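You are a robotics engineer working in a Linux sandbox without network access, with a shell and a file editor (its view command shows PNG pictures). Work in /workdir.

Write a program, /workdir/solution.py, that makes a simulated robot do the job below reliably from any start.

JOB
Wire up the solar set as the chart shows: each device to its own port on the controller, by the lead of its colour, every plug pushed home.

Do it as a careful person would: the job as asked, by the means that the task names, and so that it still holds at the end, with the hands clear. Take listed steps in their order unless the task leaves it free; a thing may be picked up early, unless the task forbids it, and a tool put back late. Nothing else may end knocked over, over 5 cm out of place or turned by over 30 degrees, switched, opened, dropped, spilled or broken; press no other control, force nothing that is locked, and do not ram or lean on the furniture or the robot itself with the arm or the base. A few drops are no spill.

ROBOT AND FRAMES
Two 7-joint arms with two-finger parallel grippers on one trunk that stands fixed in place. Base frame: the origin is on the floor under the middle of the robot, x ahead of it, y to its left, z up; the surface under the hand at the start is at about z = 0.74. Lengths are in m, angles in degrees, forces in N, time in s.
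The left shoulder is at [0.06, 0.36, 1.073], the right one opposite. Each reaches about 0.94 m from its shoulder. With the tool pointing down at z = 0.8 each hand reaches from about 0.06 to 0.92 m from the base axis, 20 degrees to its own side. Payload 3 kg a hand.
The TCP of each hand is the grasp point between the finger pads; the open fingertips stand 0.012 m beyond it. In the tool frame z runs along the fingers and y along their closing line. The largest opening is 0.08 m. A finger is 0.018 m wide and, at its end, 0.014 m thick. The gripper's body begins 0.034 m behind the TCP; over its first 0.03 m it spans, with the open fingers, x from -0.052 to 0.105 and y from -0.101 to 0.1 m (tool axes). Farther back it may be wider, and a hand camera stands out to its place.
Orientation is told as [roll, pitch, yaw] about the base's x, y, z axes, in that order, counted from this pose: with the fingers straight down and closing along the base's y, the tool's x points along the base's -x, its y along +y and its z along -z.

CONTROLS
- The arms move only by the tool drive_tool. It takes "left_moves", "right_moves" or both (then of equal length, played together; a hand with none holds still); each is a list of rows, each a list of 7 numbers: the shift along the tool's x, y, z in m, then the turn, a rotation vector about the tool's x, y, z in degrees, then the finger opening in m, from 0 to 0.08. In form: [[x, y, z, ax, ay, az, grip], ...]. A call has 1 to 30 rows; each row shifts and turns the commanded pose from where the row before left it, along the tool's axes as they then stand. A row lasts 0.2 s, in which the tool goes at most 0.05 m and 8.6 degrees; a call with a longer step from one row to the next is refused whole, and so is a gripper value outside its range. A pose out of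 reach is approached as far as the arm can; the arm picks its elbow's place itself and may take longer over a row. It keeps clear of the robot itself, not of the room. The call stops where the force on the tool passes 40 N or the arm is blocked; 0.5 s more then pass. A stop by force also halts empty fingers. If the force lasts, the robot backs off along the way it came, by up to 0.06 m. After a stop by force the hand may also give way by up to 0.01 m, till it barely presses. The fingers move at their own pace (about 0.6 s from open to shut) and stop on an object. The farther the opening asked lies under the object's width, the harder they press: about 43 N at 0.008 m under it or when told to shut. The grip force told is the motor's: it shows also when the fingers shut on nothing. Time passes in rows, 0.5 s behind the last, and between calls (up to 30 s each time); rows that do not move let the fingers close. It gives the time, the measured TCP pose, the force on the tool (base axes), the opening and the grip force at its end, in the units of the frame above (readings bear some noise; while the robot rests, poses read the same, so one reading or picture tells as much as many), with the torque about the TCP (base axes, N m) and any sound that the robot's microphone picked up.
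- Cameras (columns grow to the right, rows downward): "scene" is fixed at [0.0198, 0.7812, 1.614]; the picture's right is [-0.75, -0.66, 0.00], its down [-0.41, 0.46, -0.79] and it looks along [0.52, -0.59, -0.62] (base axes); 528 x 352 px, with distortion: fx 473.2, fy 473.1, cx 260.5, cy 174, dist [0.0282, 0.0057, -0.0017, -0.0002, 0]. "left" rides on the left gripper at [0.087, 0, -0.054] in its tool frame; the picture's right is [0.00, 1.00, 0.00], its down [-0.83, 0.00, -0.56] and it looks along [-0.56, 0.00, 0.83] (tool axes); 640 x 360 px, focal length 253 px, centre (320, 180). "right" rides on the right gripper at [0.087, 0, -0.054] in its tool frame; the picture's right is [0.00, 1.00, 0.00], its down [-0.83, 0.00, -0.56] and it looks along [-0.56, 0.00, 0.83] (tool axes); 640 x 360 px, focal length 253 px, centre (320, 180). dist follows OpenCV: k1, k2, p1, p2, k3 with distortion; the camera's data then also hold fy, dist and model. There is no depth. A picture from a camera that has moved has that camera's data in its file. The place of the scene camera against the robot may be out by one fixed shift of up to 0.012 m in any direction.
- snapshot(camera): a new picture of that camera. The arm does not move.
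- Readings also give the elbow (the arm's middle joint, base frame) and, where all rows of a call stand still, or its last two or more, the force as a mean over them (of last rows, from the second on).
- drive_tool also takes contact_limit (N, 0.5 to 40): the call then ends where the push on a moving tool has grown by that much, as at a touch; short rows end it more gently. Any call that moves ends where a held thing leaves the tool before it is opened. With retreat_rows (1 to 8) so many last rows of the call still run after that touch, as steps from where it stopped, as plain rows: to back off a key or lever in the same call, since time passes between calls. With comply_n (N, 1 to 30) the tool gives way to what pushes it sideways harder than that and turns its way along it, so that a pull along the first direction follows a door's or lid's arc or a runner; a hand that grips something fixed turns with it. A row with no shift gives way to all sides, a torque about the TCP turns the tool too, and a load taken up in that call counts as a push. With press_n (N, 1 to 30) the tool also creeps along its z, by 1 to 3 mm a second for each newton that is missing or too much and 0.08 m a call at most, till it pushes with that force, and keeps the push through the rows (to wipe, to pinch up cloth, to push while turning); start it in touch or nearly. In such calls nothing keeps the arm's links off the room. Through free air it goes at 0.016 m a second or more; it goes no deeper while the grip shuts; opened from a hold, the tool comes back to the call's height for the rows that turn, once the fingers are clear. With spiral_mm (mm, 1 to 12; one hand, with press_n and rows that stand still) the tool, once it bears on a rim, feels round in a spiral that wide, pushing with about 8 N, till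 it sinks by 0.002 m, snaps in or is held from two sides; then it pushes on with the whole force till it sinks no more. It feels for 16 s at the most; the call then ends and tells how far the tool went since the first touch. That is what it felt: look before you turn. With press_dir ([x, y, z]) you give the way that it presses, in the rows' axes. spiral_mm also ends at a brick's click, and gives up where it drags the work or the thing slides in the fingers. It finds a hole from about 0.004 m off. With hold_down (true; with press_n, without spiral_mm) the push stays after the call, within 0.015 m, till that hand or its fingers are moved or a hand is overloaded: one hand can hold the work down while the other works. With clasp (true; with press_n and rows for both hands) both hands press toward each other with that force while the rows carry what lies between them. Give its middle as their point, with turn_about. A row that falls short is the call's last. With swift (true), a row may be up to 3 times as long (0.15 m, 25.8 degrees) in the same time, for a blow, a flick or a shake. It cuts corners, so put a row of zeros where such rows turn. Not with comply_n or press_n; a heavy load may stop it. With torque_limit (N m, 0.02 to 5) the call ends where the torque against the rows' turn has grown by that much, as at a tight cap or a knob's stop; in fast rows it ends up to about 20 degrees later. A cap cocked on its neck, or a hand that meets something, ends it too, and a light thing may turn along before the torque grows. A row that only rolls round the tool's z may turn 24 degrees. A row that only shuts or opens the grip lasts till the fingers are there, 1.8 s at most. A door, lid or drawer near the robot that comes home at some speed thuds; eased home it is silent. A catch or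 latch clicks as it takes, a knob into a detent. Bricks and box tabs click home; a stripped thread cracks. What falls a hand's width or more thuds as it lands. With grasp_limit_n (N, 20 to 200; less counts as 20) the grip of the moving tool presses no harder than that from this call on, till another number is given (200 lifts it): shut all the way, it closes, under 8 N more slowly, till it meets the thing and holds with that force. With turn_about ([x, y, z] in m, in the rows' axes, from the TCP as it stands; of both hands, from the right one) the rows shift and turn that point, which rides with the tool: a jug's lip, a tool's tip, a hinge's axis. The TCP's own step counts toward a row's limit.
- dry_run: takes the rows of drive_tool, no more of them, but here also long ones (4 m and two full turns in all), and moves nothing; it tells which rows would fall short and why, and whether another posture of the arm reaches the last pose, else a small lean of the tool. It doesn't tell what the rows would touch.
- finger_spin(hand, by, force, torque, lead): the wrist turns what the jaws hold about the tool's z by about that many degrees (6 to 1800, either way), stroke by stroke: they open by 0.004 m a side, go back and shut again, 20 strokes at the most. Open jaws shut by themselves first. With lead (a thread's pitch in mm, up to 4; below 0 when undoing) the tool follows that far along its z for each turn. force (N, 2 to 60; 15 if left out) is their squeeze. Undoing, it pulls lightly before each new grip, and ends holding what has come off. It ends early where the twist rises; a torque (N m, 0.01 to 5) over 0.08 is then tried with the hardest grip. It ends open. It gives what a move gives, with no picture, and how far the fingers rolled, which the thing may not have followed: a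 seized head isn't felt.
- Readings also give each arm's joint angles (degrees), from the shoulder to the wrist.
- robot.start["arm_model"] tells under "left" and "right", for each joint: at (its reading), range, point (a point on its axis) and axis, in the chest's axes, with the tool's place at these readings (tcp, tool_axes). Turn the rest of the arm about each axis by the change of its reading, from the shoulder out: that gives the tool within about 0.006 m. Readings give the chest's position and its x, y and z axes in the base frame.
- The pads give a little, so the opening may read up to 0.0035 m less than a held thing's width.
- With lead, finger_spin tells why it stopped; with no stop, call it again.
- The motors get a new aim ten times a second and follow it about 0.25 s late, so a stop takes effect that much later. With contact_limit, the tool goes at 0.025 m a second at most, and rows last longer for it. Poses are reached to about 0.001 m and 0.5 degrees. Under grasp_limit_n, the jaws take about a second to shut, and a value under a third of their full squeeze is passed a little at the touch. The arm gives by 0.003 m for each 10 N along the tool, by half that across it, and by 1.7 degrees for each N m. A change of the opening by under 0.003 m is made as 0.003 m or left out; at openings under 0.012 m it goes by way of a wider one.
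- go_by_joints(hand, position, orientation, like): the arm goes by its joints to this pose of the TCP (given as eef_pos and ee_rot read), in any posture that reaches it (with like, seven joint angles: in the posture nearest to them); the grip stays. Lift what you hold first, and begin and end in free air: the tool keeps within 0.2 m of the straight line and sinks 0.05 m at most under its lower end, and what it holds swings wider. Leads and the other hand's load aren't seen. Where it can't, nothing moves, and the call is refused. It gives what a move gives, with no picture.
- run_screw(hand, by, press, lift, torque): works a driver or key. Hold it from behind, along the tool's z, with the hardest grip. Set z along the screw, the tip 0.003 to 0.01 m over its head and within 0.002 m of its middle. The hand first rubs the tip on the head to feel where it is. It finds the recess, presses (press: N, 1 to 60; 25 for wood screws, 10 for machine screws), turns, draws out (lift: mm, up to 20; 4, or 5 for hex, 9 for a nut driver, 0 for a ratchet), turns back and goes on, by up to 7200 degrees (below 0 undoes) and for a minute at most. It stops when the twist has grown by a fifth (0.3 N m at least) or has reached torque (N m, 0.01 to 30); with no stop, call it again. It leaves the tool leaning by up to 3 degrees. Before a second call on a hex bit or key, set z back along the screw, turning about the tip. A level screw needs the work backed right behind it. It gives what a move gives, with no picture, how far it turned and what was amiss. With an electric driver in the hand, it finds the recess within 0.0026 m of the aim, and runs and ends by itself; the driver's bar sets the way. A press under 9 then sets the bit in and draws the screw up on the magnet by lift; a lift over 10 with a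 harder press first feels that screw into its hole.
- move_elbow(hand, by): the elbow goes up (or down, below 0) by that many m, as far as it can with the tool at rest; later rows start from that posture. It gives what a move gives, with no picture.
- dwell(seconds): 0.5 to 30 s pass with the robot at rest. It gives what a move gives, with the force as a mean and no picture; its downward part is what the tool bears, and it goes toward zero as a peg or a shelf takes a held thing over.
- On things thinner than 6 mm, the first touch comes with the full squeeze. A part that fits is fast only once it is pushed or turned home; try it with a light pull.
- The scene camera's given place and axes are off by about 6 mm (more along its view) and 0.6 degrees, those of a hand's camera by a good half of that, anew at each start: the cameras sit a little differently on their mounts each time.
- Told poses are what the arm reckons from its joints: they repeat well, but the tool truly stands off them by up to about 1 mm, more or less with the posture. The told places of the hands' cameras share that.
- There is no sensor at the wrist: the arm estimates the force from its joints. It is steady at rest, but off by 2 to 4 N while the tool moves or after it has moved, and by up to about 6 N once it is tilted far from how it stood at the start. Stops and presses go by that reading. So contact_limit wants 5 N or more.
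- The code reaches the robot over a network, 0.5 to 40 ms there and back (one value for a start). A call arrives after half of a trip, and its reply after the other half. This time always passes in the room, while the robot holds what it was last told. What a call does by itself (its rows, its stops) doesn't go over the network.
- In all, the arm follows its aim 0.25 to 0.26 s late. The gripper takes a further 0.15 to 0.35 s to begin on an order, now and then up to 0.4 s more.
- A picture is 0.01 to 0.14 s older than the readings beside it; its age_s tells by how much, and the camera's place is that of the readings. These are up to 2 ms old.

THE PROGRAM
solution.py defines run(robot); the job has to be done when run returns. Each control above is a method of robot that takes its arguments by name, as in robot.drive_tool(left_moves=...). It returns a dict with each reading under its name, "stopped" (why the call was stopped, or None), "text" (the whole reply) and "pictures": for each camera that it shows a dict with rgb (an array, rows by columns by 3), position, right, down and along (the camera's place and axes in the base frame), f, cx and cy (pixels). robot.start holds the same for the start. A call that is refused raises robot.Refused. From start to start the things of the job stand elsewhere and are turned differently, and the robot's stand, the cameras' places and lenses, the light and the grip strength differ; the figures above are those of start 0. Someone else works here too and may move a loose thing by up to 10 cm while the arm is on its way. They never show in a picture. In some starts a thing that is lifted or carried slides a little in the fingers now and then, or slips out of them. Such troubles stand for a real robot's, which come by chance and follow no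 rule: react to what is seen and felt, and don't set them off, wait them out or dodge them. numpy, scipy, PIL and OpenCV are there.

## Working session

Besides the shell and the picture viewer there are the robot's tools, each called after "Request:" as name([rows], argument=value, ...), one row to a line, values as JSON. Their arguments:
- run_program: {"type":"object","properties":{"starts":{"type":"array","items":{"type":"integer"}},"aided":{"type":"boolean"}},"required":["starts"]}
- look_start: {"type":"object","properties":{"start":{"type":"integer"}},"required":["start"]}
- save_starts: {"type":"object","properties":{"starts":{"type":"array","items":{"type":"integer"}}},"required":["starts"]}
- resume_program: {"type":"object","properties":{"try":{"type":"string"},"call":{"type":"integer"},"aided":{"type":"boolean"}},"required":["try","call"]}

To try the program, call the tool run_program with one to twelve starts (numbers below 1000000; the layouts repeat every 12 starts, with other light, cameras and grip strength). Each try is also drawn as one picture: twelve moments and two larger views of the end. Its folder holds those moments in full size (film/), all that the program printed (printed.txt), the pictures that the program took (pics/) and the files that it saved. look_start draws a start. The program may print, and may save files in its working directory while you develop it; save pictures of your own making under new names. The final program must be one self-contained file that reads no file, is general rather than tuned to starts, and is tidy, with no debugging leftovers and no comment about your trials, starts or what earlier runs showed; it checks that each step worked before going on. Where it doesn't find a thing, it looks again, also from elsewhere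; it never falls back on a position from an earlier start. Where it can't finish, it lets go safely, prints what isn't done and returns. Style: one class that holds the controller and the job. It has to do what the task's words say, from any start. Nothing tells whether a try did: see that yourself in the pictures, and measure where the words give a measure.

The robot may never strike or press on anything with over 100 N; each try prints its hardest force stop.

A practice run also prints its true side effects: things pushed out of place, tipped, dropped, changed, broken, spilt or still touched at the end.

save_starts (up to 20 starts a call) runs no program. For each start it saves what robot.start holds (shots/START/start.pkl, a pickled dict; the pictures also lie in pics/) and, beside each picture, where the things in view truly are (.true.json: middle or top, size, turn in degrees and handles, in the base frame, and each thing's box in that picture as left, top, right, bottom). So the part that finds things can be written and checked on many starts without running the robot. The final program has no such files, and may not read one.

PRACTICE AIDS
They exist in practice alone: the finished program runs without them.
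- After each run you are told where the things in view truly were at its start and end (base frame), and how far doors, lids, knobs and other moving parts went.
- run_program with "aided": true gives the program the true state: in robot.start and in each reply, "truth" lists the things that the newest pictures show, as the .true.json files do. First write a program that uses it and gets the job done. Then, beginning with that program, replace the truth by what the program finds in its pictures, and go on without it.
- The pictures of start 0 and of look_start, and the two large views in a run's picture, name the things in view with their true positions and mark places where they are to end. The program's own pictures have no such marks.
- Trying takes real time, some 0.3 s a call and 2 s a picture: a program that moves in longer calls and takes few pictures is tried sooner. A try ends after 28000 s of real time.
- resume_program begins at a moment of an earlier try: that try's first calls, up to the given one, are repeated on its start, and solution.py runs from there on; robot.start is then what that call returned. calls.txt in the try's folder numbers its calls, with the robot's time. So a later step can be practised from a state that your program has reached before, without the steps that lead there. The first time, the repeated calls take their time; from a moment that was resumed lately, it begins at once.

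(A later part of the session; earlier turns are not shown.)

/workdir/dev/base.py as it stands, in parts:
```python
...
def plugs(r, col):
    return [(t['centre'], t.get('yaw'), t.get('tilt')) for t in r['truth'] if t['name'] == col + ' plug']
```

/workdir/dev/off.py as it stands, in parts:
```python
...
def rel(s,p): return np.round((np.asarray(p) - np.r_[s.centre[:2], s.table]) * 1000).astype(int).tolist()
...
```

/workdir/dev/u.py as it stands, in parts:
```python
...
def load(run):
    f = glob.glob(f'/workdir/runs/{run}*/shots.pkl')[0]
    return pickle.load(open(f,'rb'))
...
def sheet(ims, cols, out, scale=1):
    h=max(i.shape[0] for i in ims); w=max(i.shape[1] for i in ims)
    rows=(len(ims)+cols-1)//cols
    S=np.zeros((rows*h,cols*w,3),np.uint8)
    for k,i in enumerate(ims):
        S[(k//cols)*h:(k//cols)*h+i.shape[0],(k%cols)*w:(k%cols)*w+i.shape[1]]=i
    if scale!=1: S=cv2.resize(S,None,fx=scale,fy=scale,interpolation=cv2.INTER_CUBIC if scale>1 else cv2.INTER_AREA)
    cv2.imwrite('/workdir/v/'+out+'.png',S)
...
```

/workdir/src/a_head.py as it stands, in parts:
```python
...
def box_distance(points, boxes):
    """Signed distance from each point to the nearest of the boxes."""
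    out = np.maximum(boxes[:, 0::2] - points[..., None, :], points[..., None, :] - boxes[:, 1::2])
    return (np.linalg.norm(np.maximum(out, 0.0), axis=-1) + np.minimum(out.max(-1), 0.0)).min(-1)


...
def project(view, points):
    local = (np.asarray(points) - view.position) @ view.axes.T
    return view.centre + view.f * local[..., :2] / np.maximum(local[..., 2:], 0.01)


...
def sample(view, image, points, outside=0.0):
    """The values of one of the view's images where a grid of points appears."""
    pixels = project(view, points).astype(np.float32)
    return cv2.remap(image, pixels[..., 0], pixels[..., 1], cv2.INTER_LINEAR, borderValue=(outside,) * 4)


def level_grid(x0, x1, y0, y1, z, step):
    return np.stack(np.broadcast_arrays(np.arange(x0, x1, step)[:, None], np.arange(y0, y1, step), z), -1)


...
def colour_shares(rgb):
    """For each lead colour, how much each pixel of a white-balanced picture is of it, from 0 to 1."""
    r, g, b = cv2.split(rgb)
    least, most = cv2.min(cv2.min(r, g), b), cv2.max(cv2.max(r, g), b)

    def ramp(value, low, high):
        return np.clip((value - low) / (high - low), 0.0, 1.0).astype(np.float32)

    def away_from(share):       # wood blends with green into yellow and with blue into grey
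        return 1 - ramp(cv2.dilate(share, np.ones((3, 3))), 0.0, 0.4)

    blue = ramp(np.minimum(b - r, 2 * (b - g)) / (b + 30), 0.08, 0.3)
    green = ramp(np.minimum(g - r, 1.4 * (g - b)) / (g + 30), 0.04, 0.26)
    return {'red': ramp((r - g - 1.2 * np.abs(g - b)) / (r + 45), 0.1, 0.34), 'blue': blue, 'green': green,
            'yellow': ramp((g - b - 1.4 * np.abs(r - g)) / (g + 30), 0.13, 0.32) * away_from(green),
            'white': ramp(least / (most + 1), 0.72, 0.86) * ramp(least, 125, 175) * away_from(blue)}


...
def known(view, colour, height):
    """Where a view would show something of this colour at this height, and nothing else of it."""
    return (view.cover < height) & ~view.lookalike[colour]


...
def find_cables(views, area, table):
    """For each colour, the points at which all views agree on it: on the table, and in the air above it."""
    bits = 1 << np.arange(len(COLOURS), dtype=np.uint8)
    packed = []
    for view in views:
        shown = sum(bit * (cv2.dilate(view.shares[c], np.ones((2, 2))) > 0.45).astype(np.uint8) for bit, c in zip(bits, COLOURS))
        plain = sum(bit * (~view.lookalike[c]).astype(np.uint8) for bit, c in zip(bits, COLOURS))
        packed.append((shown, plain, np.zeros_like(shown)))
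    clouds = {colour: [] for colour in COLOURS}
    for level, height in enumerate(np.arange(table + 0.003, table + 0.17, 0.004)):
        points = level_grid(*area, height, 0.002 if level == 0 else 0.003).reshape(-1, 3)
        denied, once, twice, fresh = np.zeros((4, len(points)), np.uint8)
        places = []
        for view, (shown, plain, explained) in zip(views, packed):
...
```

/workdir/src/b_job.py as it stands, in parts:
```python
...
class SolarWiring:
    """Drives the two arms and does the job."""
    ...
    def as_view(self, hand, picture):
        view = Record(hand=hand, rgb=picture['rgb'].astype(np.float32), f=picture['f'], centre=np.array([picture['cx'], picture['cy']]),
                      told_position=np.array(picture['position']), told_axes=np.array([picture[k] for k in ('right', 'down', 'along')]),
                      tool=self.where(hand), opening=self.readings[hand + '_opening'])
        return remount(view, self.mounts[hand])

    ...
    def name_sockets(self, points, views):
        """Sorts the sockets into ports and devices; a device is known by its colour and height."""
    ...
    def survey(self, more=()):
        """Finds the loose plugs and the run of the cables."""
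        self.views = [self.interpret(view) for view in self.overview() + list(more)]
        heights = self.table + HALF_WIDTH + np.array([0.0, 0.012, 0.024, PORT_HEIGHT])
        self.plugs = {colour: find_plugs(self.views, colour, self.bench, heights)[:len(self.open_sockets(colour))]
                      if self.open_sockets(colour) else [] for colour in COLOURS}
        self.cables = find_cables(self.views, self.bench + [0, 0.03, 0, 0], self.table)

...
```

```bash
        near = things.boxes[box_distance(goal.position[None, None], things.boxes[:, None]).ravel() < 0.31]
        fixed = min(box_distance(np.vstack([palm, tips]), near).min(), palm[:, 2].min() - self.table) if len(near) else 1.0
        if fixed < 0.004:
            return np.inf
        hard, soft = (points[np.linalg.norm(points - goal.position, axis=1) < 0.16] for points in (things.hard, things.soft))
        lifts = np.array([0.0, 0.012, 0.03, 0.06])[:, None, None] * UP
        plugs = box_distance((hard - goal.position - lifts) @ goal.axes, np.vstack([fingers, PALM])).min(initial=1.0)
        if plugs < 0.0005:
            return np.inf
        local = (soft - goal.position - lifts) @ goal.axes
        pinched = (box_distance(local[0], finger_boxes(0.0, opening)) < 0.001).sum()
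        brushed = (box_distance(local, np.vstack([fingers, PALM])) < 0.003).any(0).sum()
        return max(0.012 - fixed, 0) * 200 + max(0.006 - plugs, 0) * 300 + 0.6 * min(pinched, 12) + 0.35 * np.sqrt(brushed)

    def grasp_pose(self, hand, plug, tilt, skew, back, lift):
        """The pose that takes a plug by its sides, the camera on the pin's side."""
        axis = plug.axes[:, 0]
        tilt += np.degrees(np.arcsin(-axis[2]))
        drop = 0.012 * np.cos(np.radians(tilt)) + 0.009 * abs(np.sin(np.radians(tilt)))
        position = plug.centre - back * axis + UP * (drop - HALF_WIDTH + lift)
        position[2] = max(position[2], self.table + drop + lift)
        return pose(position, wrist_yaw(hand, bearing(-axis) + skew), tilt)

    def grasps(self, hand, plug, tilts):
        """The ways in which a hand can take a plug, the best first."""
        things, found = self.obstacles(plug), []
        for (tilt, tilt_cost), skew, back, lift, opening in itertools.product(
                tilts, (0, 15, -15, 28, -28), (0.005, 0.0, 0.009), (0.003, 0.0055), (self.AJAR, 0.023)):
            cost = tilt_cost + (skew / 18) ** 2 + abs(back - 0.005) * 100 + (lift - 0.003) * 300 + (self.AJAR - opening) * 100
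            found.append(Record(cost=cost, style=(tilt, skew, back, lift), opening=opening + 0.0004 * abs(skew), checked=False))
        best = []
        for way in sorted(found, key=lambda each: each.cost):
            if len(best) > 2 and way.cost > best[2].cost:
                break
            way.pose = self.grasp_pose(hand, plug, *way.style)
            way.cost += strain(hand, way.pose)
            if way.cost < np.inf:
                way.cost += self.crowding(way.pose, things, way.opening, 2 * HALF_WIDTH)
            if way.cost < np.inf:
                best = sorted(best + [way], key=lambda each: each.cost)
        return best[:3]

    def insertions(self, hand, key, held, plug=None):
        """The yaws at which a hand can push a plug into a socket, each with its cost, the best first."""
        socket, things, found = self.sockets[key], self.obstacles(plug), []
        outward = bearing(socket - [0.06, 0.36 * SIDE[hand], 0])
        for yaw in range(-90, 91, 5):
            goal = upright_over(socket, held, yaw, HALF_LENGTH - PIN_TIP)
            cost = strain(hand, goal) + 1.5 * max(1 - abs(yaw - outward) / 35, 0) + abs(yaw) / 90
            if cost < np.inf:
                cost += self.crowding(goal, things, self.AJAR, 2 * HALF_WIDTH)
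            if cost < np.inf:
                found.append((cost, yaw))
        best = []
        for cost, yaw in sorted(found):
            if all(abs(yaw - other) > 10 for _, other in best):
                best.append((cost, yaw))
        return best[:3]

    def other_end(self, plug):
        """Where the other plug of the same lead is, if that is known."""
        ends = [other.centre for other in self.plugs[plug.colour] if other is not plug]
        return next(iter(ends + [self.sockets[key] for key in self.seated if key[0] == plug.colour]), None)

    def plan_connection(self, colour):
        """The best ways to take a plug of this colour as it lies and push it into an open socket."""
        plans = []
        for plug, hand in itertools.product(self.plugs[colour], HANDS):
            for way in self.grasps(hand, plug, ((-45, 0.0), (-40, 0.6), (-50, 0.6))):
                for key in self.open_sockets(colour):
                    other = self.other_end(plug)
                    tug = 0.0 if other is None or len(self.open_sockets(colour)) == 1 else np.linalg.norm(self.sockets[key] - other)
                    extra = 2.0 * (key[1] == 'port') + 3 * np.linalg.norm(self.sockets[key] - plug.centre) + 40 * max(tug - 0.36, 0)
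                    for cost, yaw in self.insertions(hand, key, as_held(plug, way.pose), plug):
                        plans.append(Record(cost=way.cost + cost + extra, hand=hand, plug=plug, way=way, key=key, yaw=yaw))
        return sorted(plans, key=lambda plan: plan.cost)

    def resting_places(self, plug):
        """Places and directions in which to lay a plug so that a hand can then connect it, the best first."""
        held = Record(centre=np.array([0.005, 0.0, 0.011]), axis=unit([1.0, 0.0, 1.0]))
        other, things = self.other_end(plug), self.obstacles(plug)
        keys = self.open_sockets(plug.colour)[-1:]
        hands = [hand for hand in HANDS if any(self.insertions(hand, key, held, plug) for key in keys)]
        foreign = np.vstack([things.hard] + [points for colour, points in self.cables.items() if colour != plug.colour])
        places = []
        for spot in level_grid(*(self.bench + [0.06, -0.1, 0.1, -0.1]), self.table + HALF_WIDTH, 0.025).reshape(-1, 3):
            room = np.linalg.norm((foreign - spot)[:, :2], axis=1).min()
            span = 0.3 if other is None else np.linalg.norm(spot - other)
            if room < 0.025 or span > self.SPAN - 0.03 or span < 0.07 or box_distance(spot[None], things.boxes)[0] < 0.04:
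                continue
            anchored = len(self.open_sockets(plug.colour)) == 1 and other is not None
            natural = bearing(spot - other) if anchored else bearing(plug.axes[:, 0])
            for turn, hand in itertools.product((0, 25, -25, 50, -50, 80, -80), hands):
                laid = Record(colour=plug.colour, centre=spot, axes=plug_axes(heading(natural + turn)), hand=hand)
                laid.cost = (strain(hand, self.grasp_pose(hand, laid, -45, 0, 0.005, 0.003)) * 2 + (turn / 40) ** 2 + 30 * max(0.07 - room, 0)
                             + (12 * abs(span - 0.28) if anchored else 10 * np.linalg.norm(spot - plug.centre))
                             + 25 * max(self.bench[0] + 0.1 - spot[0], 0) + 60 * max(0.06 - np.linalg.norm(spot - plug.centre), 0))
                if laid.cost < np.inf:
                    places.append(laid)
        best = []
        for laid in sorted(places, key=lambda each: each.cost)[:400]:
            if len(best) > 11 and laid.cost > best[11].cost:
                break
            laid.cost += self.crowding(self.grasp_pose(laid.hand, laid, -45, 0, 0.005, 0.003), things, 0.06, 2 * HALF_WIDTH)
            if laid.cost < np.inf:
                best = sorted(best + [laid], key=lambda each: each.cost)
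        return best[:40]

    def plan_transfer(self, colour):
        """The best ways to move a plug of this colour to a better place, by its body or else by its cable."""
        plans = []
        for plug in self.plugs[colour]:
            places, things = self.resting_places(plug), self.obstacles(plug)
            for hand in HANDS:
                ways = self.grasps(hand, plug, ((-20, 0.0), (0, 0.2), (-45, 0.3), (15, 0.6)))
                for way, laid in itertools.product(ways + self.cable_grasps(hand, plug), places):
                    if way.style:
                        goal = self.grasp_pose(hand, laid, way.style[0], 0, way.style[2], way.style[3] + 0.001)
                    else:
                        spot = laid.centre - way.length * laid.axes[:, 0]
                        goal = pose(np.r_[spot[:2], self.table + 0.02], wrist_yaw(hand, bearing(laid.axes[:, 0]) + way.turn), way.pose.tilt)
                    cost = way.cost + laid.cost + strain(hand, goal) + abs(goal.yaw - way.pose.yaw) / 90
                    if cost < np.inf:
                        plans.append(Record(cost=cost, hand=hand, plug=plug, way=way, laid=laid, goal=goal, things=things))
        best = []
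        for plan in sorted(plans, key=lambda each: each.cost)[:200]:
            if len(best) > 5 and plan.cost > best[5].cost:
                break
            plan.cost += self.crowding(plan.goal, plan.things, self.AJAR)
            if plan.cost < np.inf:
                best = sorted(best + [plan], key=lambda each: each.cost)
        return best

    def cable_grasps(self, hand, plug):
        """The ways in which a hand can take a plug's cable where it lies on the table, the best first."""
        points, things, found = trace_cable(self.views, plug, self.table), self.obstacles(), []
        for k in range(4, len(points) - 3, 2):
            along, length = points[k - 2] - points[k + 2], TAIL + 0.006 * k
            own = box_distance((things.soft - points[k]) @ plug_axes(unit(along)), np.array([[-0.03, 0.03, -0.007, 0.007, -0.01, 0.01]])) < 0
            rest = Record(boxes=things.boxes, hard=things.hard, soft=things.soft[~own])
            for turn, tilt in itertools.product((0, 180), (0, 12, -12)):
                drop = 0.012 * np.cos(np.radians(tilt)) + 0.009 * abs(np.sin(np.radians(tilt)))
                goal = pose(np.r_[points[k, :2], self.table + drop + 0.001], wrist_yaw(hand, bearing(along) + turn), tilt)
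                cost = 3 + 15 * length + abs(tilt) / 20 + strain(hand, goal)
                if cost < np.inf:
                    cost += self.crowding(goal, rest, 0.022, 0.004)
                if cost < np.inf:
                    found.append(Record(cost=cost, style=None, pose=goal, opening=0.022, length=length, turn=turn))
        return sorted(found, key=lambda each: each.cost)[:2]

    def first_in_reach(self, plans, goal_of):
        """The first plan whose whole route the arm can follow."""
        for plan in plans[:8]:
            self.park(*[hand for hand in HANDS if hand != plan.hand])
            goal, over = goal_of(plan), raised(plan.way.pose, self.table + self.CARRY)
            if self.can_follow(plan.hand, self.route_to(plan.hand, plan.way.pose, self.TRAVEL)
                               + [over, within_reach(plan.hand, raised(goal, self.table + self.CARRY)), goal]):
                return plan
        return None

    # ------------------------------------------------------------------------------------------ handling

    def withdraw(self, hand):
        """Opens the fingers a little and takes the hand back and up."""
        self.set_fingers(hand, max(self.opening[hand], self.AJAR - 0.003))
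        here = self.where(hand)
        back = shifted(here, -0.035 * here.axes[:, 2])
        self.move({hand: [back, within_reach(hand, raised(back, self.table + self.TRAVEL))]}, step=0.025)

    def pick(self, hand, plug, way):
        """Takes a plug and lifts it. Gives how it sits in the hand, or None with the hand empty."""
        self.opening[hand] = way.opening + 0.012
        if not self.move({hand: self.route_to(hand, shifted(way.pose, 0.045 * UP), self.TRAVEL)}):
            return None
        view = self.interpret(*self.photograph(hand))
        seen = fit_plug([view], plug.colour, plug.centre, plug.axes, LYING_SLACK)
        if seen.views:
            if seen.fill < 0.7 or seen.spill > 0.35 or np.linalg.norm(seen.centre - plug.centre) > 0.012:
                return None
            plug = seen
        grasp = self.grasp_pose(hand, plug, *way.style)
        grasp = pose(grasp.position, wrapped(grasp.yaw, way.pose.yaw), grasp.tilt)
        self.opening[hand] = way.opening
        self.move({hand: [shifted(grasp, 0.03 * UP)]})
        self.rest()
        if self.move({hand: [grasp]}, step=0.005, contact_limit=10) or self.is_at(hand, grasp, 0.003):
            held = as_held(plug, self.where(hand))
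            width = self.set_fingers(hand, 0.0)
            if 0.0105 < width < 0.0155:
                self.move({hand: [shifted(self.where(hand), 0.05 * UP)]}, step=0.02)
                held = self.inspect(hand, plug.colour, held)
                if held:
                    return held
                self.move({hand: [shifted(grasp, 0.002 * UP)]}, step=0.005, contact_limit=10)
        self.withdraw(hand)
        return None

    def inspect(self, hand, colour, held):
        """Measures how the plug sits between the fingers. None if it isn't there as it should be."""
        view = self.interpret(*self.photograph(hand))
        tool = view.tool
        if not 0.0105 < view.opening < 0.0155:
            return None
        view.cover[view.cover < 9] = 0
        view.lookalike[colour] = np.zeros_like(view.lookalike[colour])
        plug = fit_plug([view], colour, tool.position + tool.axes @ held.centre, plug_axes(tool.axes @ held.axis, tool.axes[:, 1]),
                        (0.004, 0.001, 0.0003, 0.005, 0.01, 0.02))
        return as_held(plug, tool) if plug.fill > 0.6 else None

    def insert(self, hand, key, held, yaw):
        """Carries the held plug to its socket and pushes it in until it clicks. True if it is home."""
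        socket = self.sockets[key]
        if not self.move({hand: self.route_to(hand, upright_over(socket, held, yaw, 0.03), self.CARRY)}, step=0.03):
            return False
        for offset in ((0, 0, 0), (0.005, 0, 0), (-0.005, 0, 0)):
            held = self.inspect(hand, key[0], held)
            if not held:
                return False
            goal = upright_over(socket + attitude(yaw, 0) @ offset, held, yaw, 0.005)
            self.move({hand: [goal]}, step=0.005, contact_limit=10)
            if self.press_home(hand, socket, held):
                tool = self.where(hand)
                self.seated[key] = plug_axes(-UP, tool.axes[:, 1])
                return True
            self.move({hand: [upright_over(socket, held, yaw, 0.03)]}, step=0.01)
        return False

    def press_home(self, hand, socket, held):
        for force, options in ((25, {'spiral_mm': 5}), (30, {})):
            down = (-UP @ self.where(hand).axes).tolist()
            self.readings = self.robot.drive_tool(**{hand + '_moves': [[0.0] * 7] * 8}, press_n=force, press_dir=down, **options)
            tool = self.where(hand)
            tip = tool.position + tool.axes @ (held.centre + PIN_TIP * held.axis) - socket
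            if 'snap' in self.readings['text'].split('heard')[-1] and 'heard' in self.readings['text']:
                return True
            if tip[2] > -0.003 or np.linalg.norm(tip[:2]) > 0.012:
                return False
        return False

    def put_back(self, hand, way):
        """Lays whatever the hand still holds down where it was taken from."""
        if self.readings[hand + '_opening'] > 0.002:
            self.move({hand: self.route_to(hand, shifted(way.pose, 0.03 * UP), self.CARRY)}, step=0.03)
            self.move({hand: [shifted(way.pose, 0.002 * UP)]}, step=0.005, contact_limit=10)
        self.withdraw(hand)

    def connect(self, plan):
        held = self.pick(plan.hand, plan.plug, plan.way)
        if not held:
            return False
        if self.insert(plan.hand, plan.key, held, plan.yaw):
            self.withdraw(plan.hand)
            return True
        self.put_back(plan.hand, plan.way)
        return False

    def transfer(self, plan):
        hand, way = plan.hand, plan.way
        if way.style:
            if not self.pick(hand, plan.plug, way):
                return False
            route = self.route_to(hand, shifted(plan.goal, 0.025 * UP), self.CARRY - 0.03)
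        else:
            if not self.pick_cable(hand, way):
                return False
            height = min(way.length + 0.03, self.CARRY)
            over = shifted(plan.goal, plan.laid.axes[:, 0] * max(way.length - 0.05, 0))
            route = self.route_to(hand, raised(over, self.table + height), height) + [shifted(plan.goal, 0.015 * UP)]
        done = self.move({hand: route}, step=0.025)
        if done:
            self.move({hand: [plan.goal]}, step=0.005, contact_limit=10)
            self.withdraw(hand)
        else:
            self.put_back(hand, way)
        return done

    def pick_cable(self, hand, way):
        self.opening[hand] = way.opening
        if self.move({hand: self.route_to(hand, shifted(way.pose, 0.025 * UP), self.TRAVEL)}):
            self.rest()
            self.move({hand: [way.pose]}, step=0.005, contact_limit=8)
            if self.is_at(hand, way.pose, 0.004) and 0.001 < self.set_fingers(hand, 0.0) < 0.007:
                return True
        self.withdraw(hand)
        return False

    # ------------------------------------------------------------------------------------------ the job

    def advance(self, colour):
        """Does the next thing that this lead needs. None if nothing can be done for it now, else whether it worked."""
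        connections = self.plan_connection(colour)
        plan = self.first_in_reach(connections, lambda each: upright_over(self.sockets[each.key], as_held(each.plug, each.way.pose), each.yaw, -0.01))
        if plan:
            return self.connect(plan)
        plan = self.first_in_reach(self.plan_transfer(colour), lambda each: each.goal)
        return self.transfer(plan) if plan else None

    def wire_up(self):
        if self.find_controller() and self.measure_set():
            for _ in range(30):
                todo = sorted((colour for colour in ORDER if self.open_sockets(colour)), key=lambda colour: self.setbacks[colour] // 3)
                if not todo:
                    break
                self.survey()
                for colour in todo:
                    outcome = self.advance(colour)
                    if outcome is not None:
                        self.setbacks[colour] += not outcome
                        break
                else:
                    break
            self.survey()
        self.park(*HANDS)
        missing = [f'{colour} lead at the {CHART[colour] if end == "device" else "controller"}' for colour in COLOURS for _, end in self.open_sockets(colour)]
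        print('Not done: ' + ', '.join(missing) if missing else 'All five leads are plugged in.')


def run(robot):
    SolarWiring(robot).wire_up()
EOF
cat > z_debug.py <<'EOF'


# ======================================================================= practice only
import pickle, time, traceback
np.set_printoptions(precision=4, suppress=True, linewidth=200)
_LOG = []
class Tap:
    def __init__(s, robot):
        s.r = robot; s.start = robot.start; s.Refused = robot.Refused; s.n = 0; s.t = 0.0; s.truth = robot.start.get('truth'); s.pics = 0
    def __getattr__(s, name):
        def call(**kw):
            r = getattr(s.r, name)(**kw); s.n += 1; s.t = r.get('t', s.t)
            if name == 'snapshot': s.truth = r.get('truth'); s.pics += 1
            if name == 'dry_run' and 'fall short' in r['text']: log('   dry:', r['text'][:230].replace('\n', ' '))
            if name != 'dry_run' and (r.get('stopped') or 'heard' in r['text']):
                log('   ', name, {k: v for k, v in kw.items() if 'moves' not in k and k != 'press_dir'}, 'STOP', str(r.get('stopped'))[:90], [l[:90] for l in r['text'].split('\n') if 'heard' in l or 'first touch' in l])
            return r
        return call
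def log(*a):
    with open('log.txt', 'a') as f: f.write(f'[{TAP.n} {TAP.t:.0f}s] ' + ' '.join(str(x) for x in a) + '\n')
def mm(v): return np.round(np.asarray(v) * 1000, 1).tolist()
_fit = fit_plug
def fit_plug(*a):
    global LASTFIT
    LASTFIT = _fit(*a); return LASTFIT
class Debug(SolarWiring):
    def rel(s, p): return np.round((np.asarray(p) - np.r_[s.centre[:2], s.table]) * 1000).astype(int).tolist()
    def true(s, colour, near):
        c = [np.array(t['centre']) for t in TAP.truth or [] if t['name'] == colour + ' plug']
        return min(c, key=lambda x: np.linalg.norm(x - near)) if c else None
    def keep(s, tag, views, **extra):
        d = dict(state={k: v for k, v in s.__dict__.items() if k not in ('robot', 'views', 'readings')}, truth=TAP.truth, readings={k: v for k, v in s.readings.items() if k not in ('pictures', 'arm_model', 'truth')},
                 views=[{**{k: v for k, v in w.__dict__.items() if k not in ('shares', 'cover', 'lookalike')}, 'rgb': cv2.imencode('.png', w.rgb.astype(np.uint8))[1]} for w in views], **extra)
        pickle.dump(d, open(f'k{TAP.n:04d}_{tag}.pkl', 'wb'))
    def photograph(s, *h):
        s.lastviews = super().photograph(*h); return s.lastviews
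    def keep_last(s, tag, **extra):
        v = s.__dict__.pop('lastviews', []); s.keep(tag, v, **extra)
    def move(s, routes, **kw):
        ok = super().move(routes, **kw)
        if not ok:
            for h, g in routes.items():
                w = s.where(h); log('   move failed', h, 'off', mm(w.position - g[-1].position), round(w.yaw - g[-1].yaw), round(w.tilt - g[-1].tilt), 'goal', g[-1].position, round(g[-1].yaw), 'F', s.readings[h + '_wrist_force'], 'q', s.readings[h + '_joint angles'])
        return ok
    def measure_set(s):
        ok = super().measure_set(); log('set', ok, s.centre, {k[0]: s.rel(v) for k, v in s.sockets.items() if k[1] == 'device'}); return ok
    def survey(s, *a, **k):
        super().survey(*a, **k); s.__dict__.pop('lastviews', None); s.keep('survey', s.views)
        log('SURVEY', ' '.join(f'{c[0]}{s.rel(p.centre)}@{bearing(p.axes[:, 0]):.0f}' for c in COLOURS for p in s.plugs[c]), 'missing', [c for c in COLOURS if len(s.plugs[c]) < len(s.open_sockets(c))])
    def advance(s, colour):
        r = super().advance(colour); log('=>', colour, r); STEPS.append(colour[0] + {True: '+', False: '-', None: '?'}[r]); return r
    def connect(s, p):
        log('CONNECT', p.key, p.hand, s.rel(p.plug.centre), 'style', p.way.style, round(p.way.opening, 3), f'gcost {p.way.cost:.1f} cost {p.cost:.1f} yaw {p.way.pose.yaw:.0f}->{p.yaw}'); return super().connect(p)
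    def transfer(s, p):
        log('TRANSFER', p.plug.colour, p.hand, s.rel(p.plug.centre), 'style', p.way.style or f'cable {p.way.length:.3f}', 'to', s.rel(p.laid.centre), f'@{bearing(p.laid.axes[:, 0]):.0f} gcost {p.way.cost:.1f} cost {p.cost:.1f}'); return super().transfer(p)
    def set_fingers(s, h, o):
        w = super().set_fingers(h, o)
        if o == 0: log('   shut', w, s.readings[h + '_finger_force'])
        return w
    def pick(s, h, plug, way):
        r = super().pick(h, plug, way)
        if not r: log('   pick failed', f'fill {LASTFIT.fill:.2f} spill {LASTFIT.spill:.2f}', mm(LASTFIT.centre - plug.centre)); s.keep_last('pickfail', plug=plug)
        return r
    def inspect(s, h, colour, held):
        r = super().inspect(h, colour, held); w = s.where(h); t = s.true(colour, w.position); A = plug_axes(held.axis, (0, 1, 0)); f = LASTFIT
        log('   held prior', mm(held.centre @ A), 'fit', r and mm(r.centre @ A), r and round(float(np.degrees(np.arctan2(r.axis[0], r.axis[2]))), 1), 'true', None if t is None else mm((t - w.position) @ w.axes @ A), f'fill {f.fill:.2f} spill {f.spill:.2f} tail {f.tail:.2f} open {s.readings[h + "_opening"]}')
        s.keep_last('held', colour=colour, held=held, hand=h); return r
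    def press_home(s, h, socket, held):
        t0 = TAP.t; r = super().press_home(h, socket, held); w = s.where(h)
        log('   press', r, 'tip', mm((w.position + w.axes @ (held.centre + PIN_TIP * held.axis) - socket) @ attitude(w.yaw, 0) * [-1, 1, -1]), f'{TAP.t - t0:.1f}s', 'F', s.readings[h + '_wrist_force']); return r
def run(robot):
    global TAP, STEPS
    TAP = Tap(robot); STEPS = []; job = Debug(TAP); t = time.time()
    try: job.wire_up()
    except Exception: log(traceback.format_exc()); print(traceback.format_exc()[-600:])
    print(' '.join(STEPS), f'{TAP.t:.0f}s real {time.time() - t:.0f}s')
EOF
cat > /workdir/mk.sh <<'EOF'
#!/bin/bash
cd /workdir
if [ "$1" = final ]; then cat src/a_head.py src/b_job.py > solution.py; else cat src/a_head.py src/b_job.py src/z_debug.py > solution.py; fi
python3 -m py_compile solution.py && wc -l solution.py
EOF
chmod +x /workdir/mk.sh; /workdir/mk.sh; df -h /workdir | tail -1
cat > /workdir/dev/off.py <<'EOF'
import sys,pickle,glob,time; sys.path.insert(0,'/workdir')
import importlib.util
src=open('/workdir/src/a_head.py').read()+open('/workdir/src/b_job.py').read()
exec(compile(src,'job','exec'),globals())
from u import sheet
np.set_printoptions(precision=4, suppress=True, linewidth=200)
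def mm(v): return np.round(np.asarray(v) * 1000, 1).tolist()
def rel(s,p): return np.round((np.asarray(p) - np.r_[s.centre[:2], s.table]) * 1000).astype(int).tolist()
def job_from(f):
    d=pickle.load(open(f,'rb'));st=pickle.load(open('/workdir/shots/0/start.pkl','rb'))
    j=SolarWiring(Record(start=st));j.__dict__.update({k:v for k,v in d['state'].items() if k!='palm_points'});j.readings=d['readings']
    j.views=[j.interpret(Record(**{**w,'rgb':cv2.imdecode(w['rgb'],1).astype(np.float32)})) for w in d['views']]
    return j,d
def pic(v): return np.ascontiguousarray(np.clip(v.rgb,0,255).astype(np.uint8)[::-1,::-1,::-1])
BGR=dict(red=(0,0,255),yellow=(0,255,255),blue=(255,80,0),white=(255,255,255),green=(0,255,0))
def topmap(j,res=0.0015):
    x0,y0=j.centre[0]+0.22,j.centre[1]+0.5;im=np.full((int(0.45/res),int(1/res),3),60,np.uint8)
    P=lambda p:(int((y0-p[1])/res),int((x0-p[0])/res))
    for b,_ in j.solids: cv2.rectangle(im,P(b[[0,2]]),P(b[[1,3]]),(120,120,120),1)
    for k,s in j.sockets.items(): cv2.circle(im,P(s),7,BGR[k[0]],-1 if k in j.seated else 1)
    for c,pts in j.cables.items():
        for p in pts[np.argsort(pts[:,2])]: cv2.circle(im,P(p),1,tuple(int(x*(0.5 if p[2]<j.table+0.008 else 1)) for x in BGR[c]),-1)
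    for c,ps in j.plugs.items():
        for p in ps: cv2.arrowedLine(im,P(p.centre-0.02*p.axes[:,0]),P(p.centre+0.03*p.axes[:,0]),(255,0,255),1,tipLength=0.3)
    return im,P
def files(run,tag=''): return sorted(glob.glob(f'/workdir/runs/{run}/k*{tag}*.pkl'))
EOF
cat > /workdir/dev/p2.py <<'EOF'
from off import *
from u import load
ims=[]
for r in ['006_start20','007_start12','007_start13','007_start14','007_start18','007_start22','007_start23'][:int(sys.argv[1])]:
    S=load(r)[:-1];st=pickle.load(open('/workdir/shots/0/start.pkl','rb'));j=SolarWiring(Record(start=st));V=[]
    m,X=pickle.load(open('cal.pkl','rb'))[r];j.centre=X[:5].mean(0)+0.004
    for p in S:
        j.readings=p['read'];v=j.as_view(p['cam'],p);v.rings=find_rings(v,j.centre);V.append(v)
    t=time.time();j.mounts,pts=adjust_bundle(V,j.centre);print(r,j.name_sockets(pts,V),[rel(j,j.sockets[c,'device']) for c in COLOURS],round(time.time()-t,1))
    j.overview=lambda:V[:4];t=time.time();j.survey();print(' survey',round(time.time()-t,1),{c:len(p) for c,p in j.cables.items()})
    im,P=topmap(j)
    for c in COLOURS:
        t=time.time();pl=j.plan_connection(c)
        if pl:p=pl[0];print('  ',c,'connect',p.key[1],p.hand,p.way.style,round(p.way.cost,1),p.yaw,round(p.cost,1),'t',round(time.time()-t,1))
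        else:
            pl=j.plan_transfer(c)
            if pl:p=pl[0];print('  ',c,'transfer',p.hand,rel(j,p.plug.centre),p.way.style or p.way.length,rel(j,p.laid.centre),round(bearing(p.laid.axes[:,0])),round(p.cost,1),'t',round(time.time()-t,1))
            else:print('  ',c,'nothing')
        for q in j.plugs[c]:
            for x in trace_cable(j.views,q,j.table)[::2]:cv2.circle(im,P(x),0,(255,0,255),-1)
    ims.append(im)
sheet(ims,2,'a')
EOF
cd /workdir/dev; python3 p2.py 6
```

```text
1115 solution.py
/dev/vda        252G  1.6G   80G   2% /
006_start20 True [[145, 180, 71], [145, 349, 33], [145, -350, 27], [145, 0, 29], [145, -180, 43]] 0.3
 survey 5.2 {'red': 320, 'yellow': 367, 'blue': 240, 'white': 300, 'green': 292}Traceback (most recent call last):
  File "/workdir/dev/p2.py", line 13, in <module>
    t=time.time();pl=j.plan_connection(c)
                     ~~~~~~~~~~~~~~~~~^^^
  File "job", line 789, in plan_connection
  File "job", line 758, in grasps
  File "job", line 721, in crowding
  File "job", line 88, in box_distance
ValueError: operands could not be broadcast together with shapes (14,1,6) (1,1,1,3) 
```

```bash
cd /workdir/src; wc -l *.py; python3 - <<'EOF'
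s=open('b_job.py').read()
s=s.replace("""        near = things.boxes[box_distance(goal.position[None, None], things.boxes[:, None]).ravel() < 0.31]
""","""        points = np.vstack([palm, tips])
        near = things.boxes[((things.boxes[:, 0::2] < points.max(0) + 0.02) & (things.boxes[:, 1::2] > points.min(0) - 0.02)).all(1)]
""")
s=s.replace("""        fixed = min(box_distance(np.vstack([palm, tips]), near).min(), palm[:, 2].min() - self.table) if len(near) else 1.0
""","""        fixed = min(box_distance(points, near).min() if len(near) else 1.0, palm[:, 2].min() - self.table)
""")
open('b_job.py','w').write(s)
EOF
cd /workdir/dev; python3 p2.py 6
```

```text
  386 a_head.py
  653 b_job.py
   76 z_debug.py
 1115 total
006_start20 True [[145, 180, 71], [145, 349, 33], [145, -350, 27], [145, 0, 29], [145, -180, 43]] 0.3
 survey 5.3 {'red': 320, 'yellow': 367, 'blue': 240, 'white': 300, 'green': 292}
   red connect device right (-40, 0, 0.009, 0.003) 2.4 -5 4.3 t 2.0
   yellow connect port right (-45, -15, 0.009, 0.0055) 5.7 -40 9.3 t 0.6
   blue connect port left (-45, 0, 0.005, 0.003) 2.2 -10 6.5 t 1.4
   white connect device right (-45, 0, 0.009, 0.0055) 1.9 60 3.9 t 1.0
   green connect device right (-45, 15, 0.005, 0.003) 2.0 -55 7.2 t 2.3
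007_start12 True [[145, 180, 70], [145, 350, 32], [146, -350, 27], [145, 0, 28], [146, -180, 42]] 0.3
 survey 4.8 {'red': 282, 'yellow': 354, 'blue': 255, 'white': 337, 'green': 250}
   red connect device left (-40, 0, 0.009, 0.0055) 4.2 20 5.8 t 1.7
   yellow connect port right (-45, 0, 0.009, 0.003) 2.2 -5 5.5 t 1.0
   blue transfer left [35, 162, 7] 0.17200000000000001 [35, 270, 7] -117 10.7 t 2.2
   white connect device right (-45, 0, 0.009, 0.0055) 2.7 60 5.2 t 1.0
   green connect port left (-45, -15, 0.005, 0.003) 3.1 0 8.1 t 1.9
007_start13 True [[145, 180, 70], [145, 349, 32], [145, -349, 27], [145, 0, 29], [145, -179, 43]] 0.2
 survey 3.2 {'red': 229, 'yellow': 401, 'blue': 226, 'white': 292, 'green': 266}
   red connect device left (-45, 0, 0.009, 0.003) 3.3 15 4.7 t 1.3
   yellow connect port right (-45, -28, 0.005, 0.003) 6.8 -10 10.9 t 0.5
   blue connect port left (-45, 28, 0.009, 0.003) 7.2 -10 11.1 t 0.3
   white connect device right (-45, 0, 0.009, 0.0055) 3.6 60 5.7 t 1.5
   green connect device right (-40, 0, 0.009, 0.003) 2.5 45 6.4 t 1.4
007_start14 True [[145, 180, 70], [144, 349, 33], [146, -349, 27], [145, 0, 28], [145, -179, 43]] 0.3
 survey 5.0 {'red': 364, 'yellow': 419, 'blue': 276, 'white': 458, 'green': 264}
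   red transfer right [-139, 76, 7] (15, 0, 0.0, 0.003) [-140, 270, 7] -119 5.5 t 3.1
   yellow connect port right (-45, 0, 0.009, 0.003) 3.2 -5 7.3 t 1.4
   blue transfer left [52, 170, 19] 0.124 [-140, 295, 7] -112 9.5 t 2.0
   white connect device right (-40, 0, 0.009, 0.003) 1.8 60 4.2 t 0.7
   green connect device right (-45, 15, 0.005, 0.0055) 2.2 40 7.1 t 2.5
007_start18 True [[146, 180, 70], [147, 351, 32], [145, -351, 27], [145, 0, 28], [145, -181, 42]] 0.2
 survey 3.4 {'red': 261, 'yellow': 361, 'blue': 242, 'white': 319, 'green': 277}
   red connect device right (-40, 0, 0.009, 0.003) 2.1 -5 3.5 t 2.0
   yellow connect port right (-45, -15, 0.005, 0.003) 3.8 -35 8.3 t 0.3
   blue connect port left (-45, 15, 0.009, 0.003) 4.7 -5 8.8 t 0.6
   white connect device right (-45, 0, 0.009, 0.003) 2.7 60 5.0 t 0.9
   green connect port right (-45, 0, 0.009, 0.003) 1.6 -40 6.2 t 1.7
007_start22 True [[146, 180, 71], [146, 351, 33], [145, -351, 26], [145, 0, 28], [145, -181, 43]] 0.2
 survey 4.6 {'red': 344, 'yellow': 333, 'blue': 266, 'white': 397, 'green': 292}
   red connect device left (-45, 0, 0.005, 0.003) 4.2 15 6.4 t 3.1
   yellow connect port right (-45, 0, 0.009, 0.003) 2.8 -10 6.3 t 1.3
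   blue transfer left [37, 170, 7] 0.148 [-140, 20, 7] -63 9.8 t 1.1
   white connect device right (-45, 0, 0.009, 0.0055) 4.0 60 6.1 t 0.4
   green connect port right (-40, 0, 0.005, 0.003) 2.5 -40 7.0 t 1.2
```

View /workdir/v/a.png

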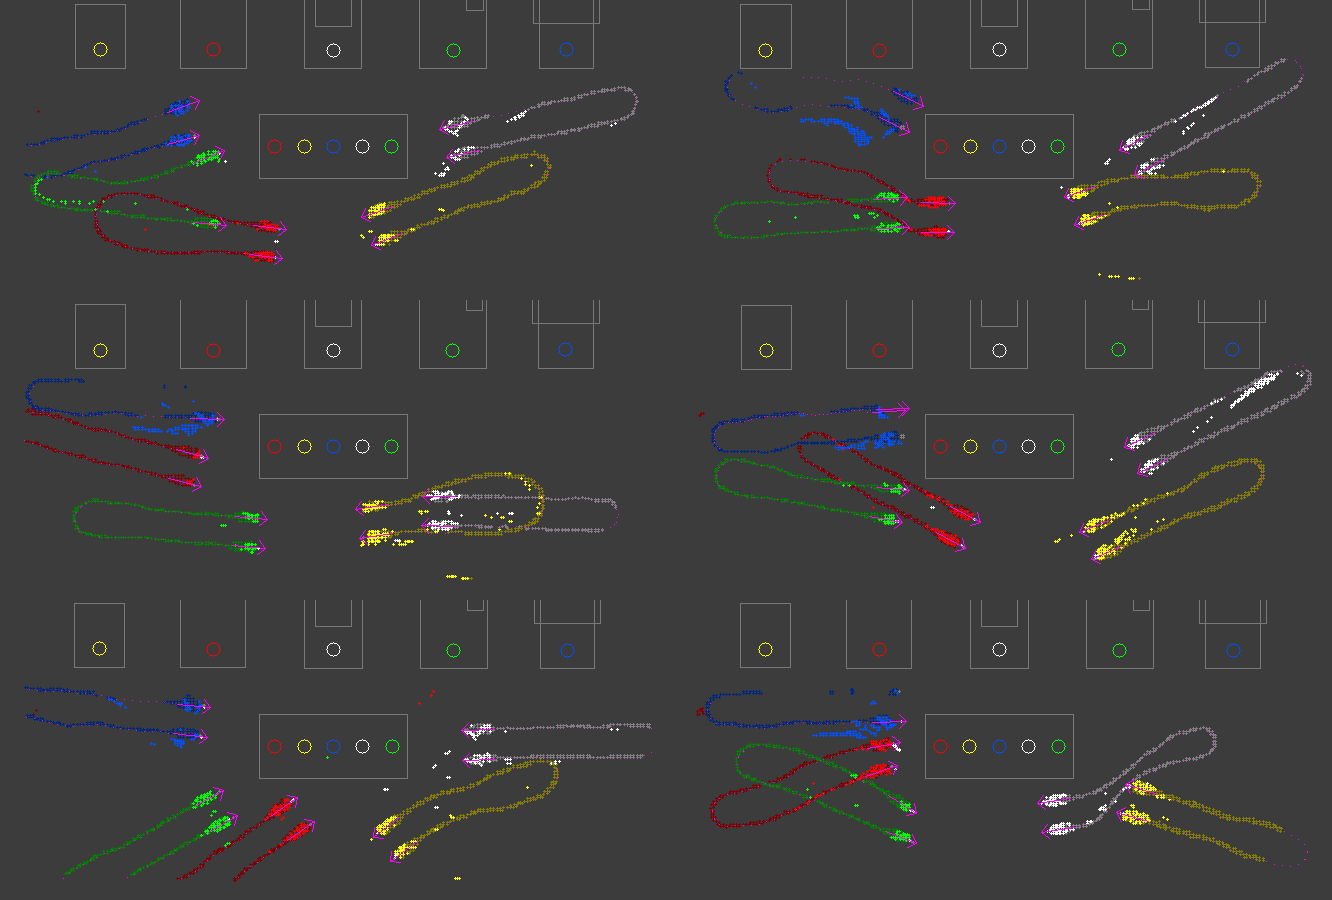

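```bash
cd /workdir/src; sed -i 's/(b + 30), 0.08, 0.3)/(b + 30), 0.02, 0.26)/; s/np.ones((2, 2))) > 0.45/np.ones((3, 3))) > 0.45/' a_head.py; cat > /workdir/dev/p3.py <<'EOF'
from off import *
from u import load
ims=[]
for r in ['007_start13','007_start14','007_start23']:
    S=load(r)[:-1];st=pickle.load(open('/workdir/shots/0/start.pkl','rb'));j=SolarWiring(Record(start=st));V=[]
    m,X=pickle.load(open('cal.pkl','rb'))[r];j.centre=X[:5].mean(0);j.mounts=m
    for p in S:
        j.readings=p['read'];v=j.as_view(p['cam'],p);v.rings=list(project(v,X));V.append(v)
    j.name_sockets(X,V)
    j.overview=lambda:V[:4];j.survey()
    print([(rel(j,p.centre),round(p.fill,2),round(p.spill,2),p.views) for p in j.plugs['blue']])
    g=level_grid(j.centre[0]+0.14,j.centre[0]-0.01,j.centre[1]+0.3,j.centre[1]+0.08,0.747,-0.0005)
    for v in V[:4]:
        a=sample(v,v.rgb,g)[...,::-1];b=sample(v,v.shares['blue'],g)[...,None]*255+np.zeros(3);b[...,2]=255*(1-sample(v,known(v,'blue',0.747).astype(np.float32),g))*0.5
        ims.append(np.vstack([a,b]).astype(np.uint8))
sheet(ims,4,'a',0.8)
EOF
cd /workdir/dev; python3 p3.py
```

```text
[([42, 194, 7], np.float64(0.91), np.float64(0.0), 2)]
[([56, 165, 7], np.float64(0.98), np.float64(0.0), 1), ([52, 170, 19], np.float64(0.96), np.float64(0.0), 1)]
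[([35, 162, 7], np.float64(0.92), np.float64(0.0), 2), ([79, 160, 7], np.float64(0.98), np.float64(0.0), 1)]
```

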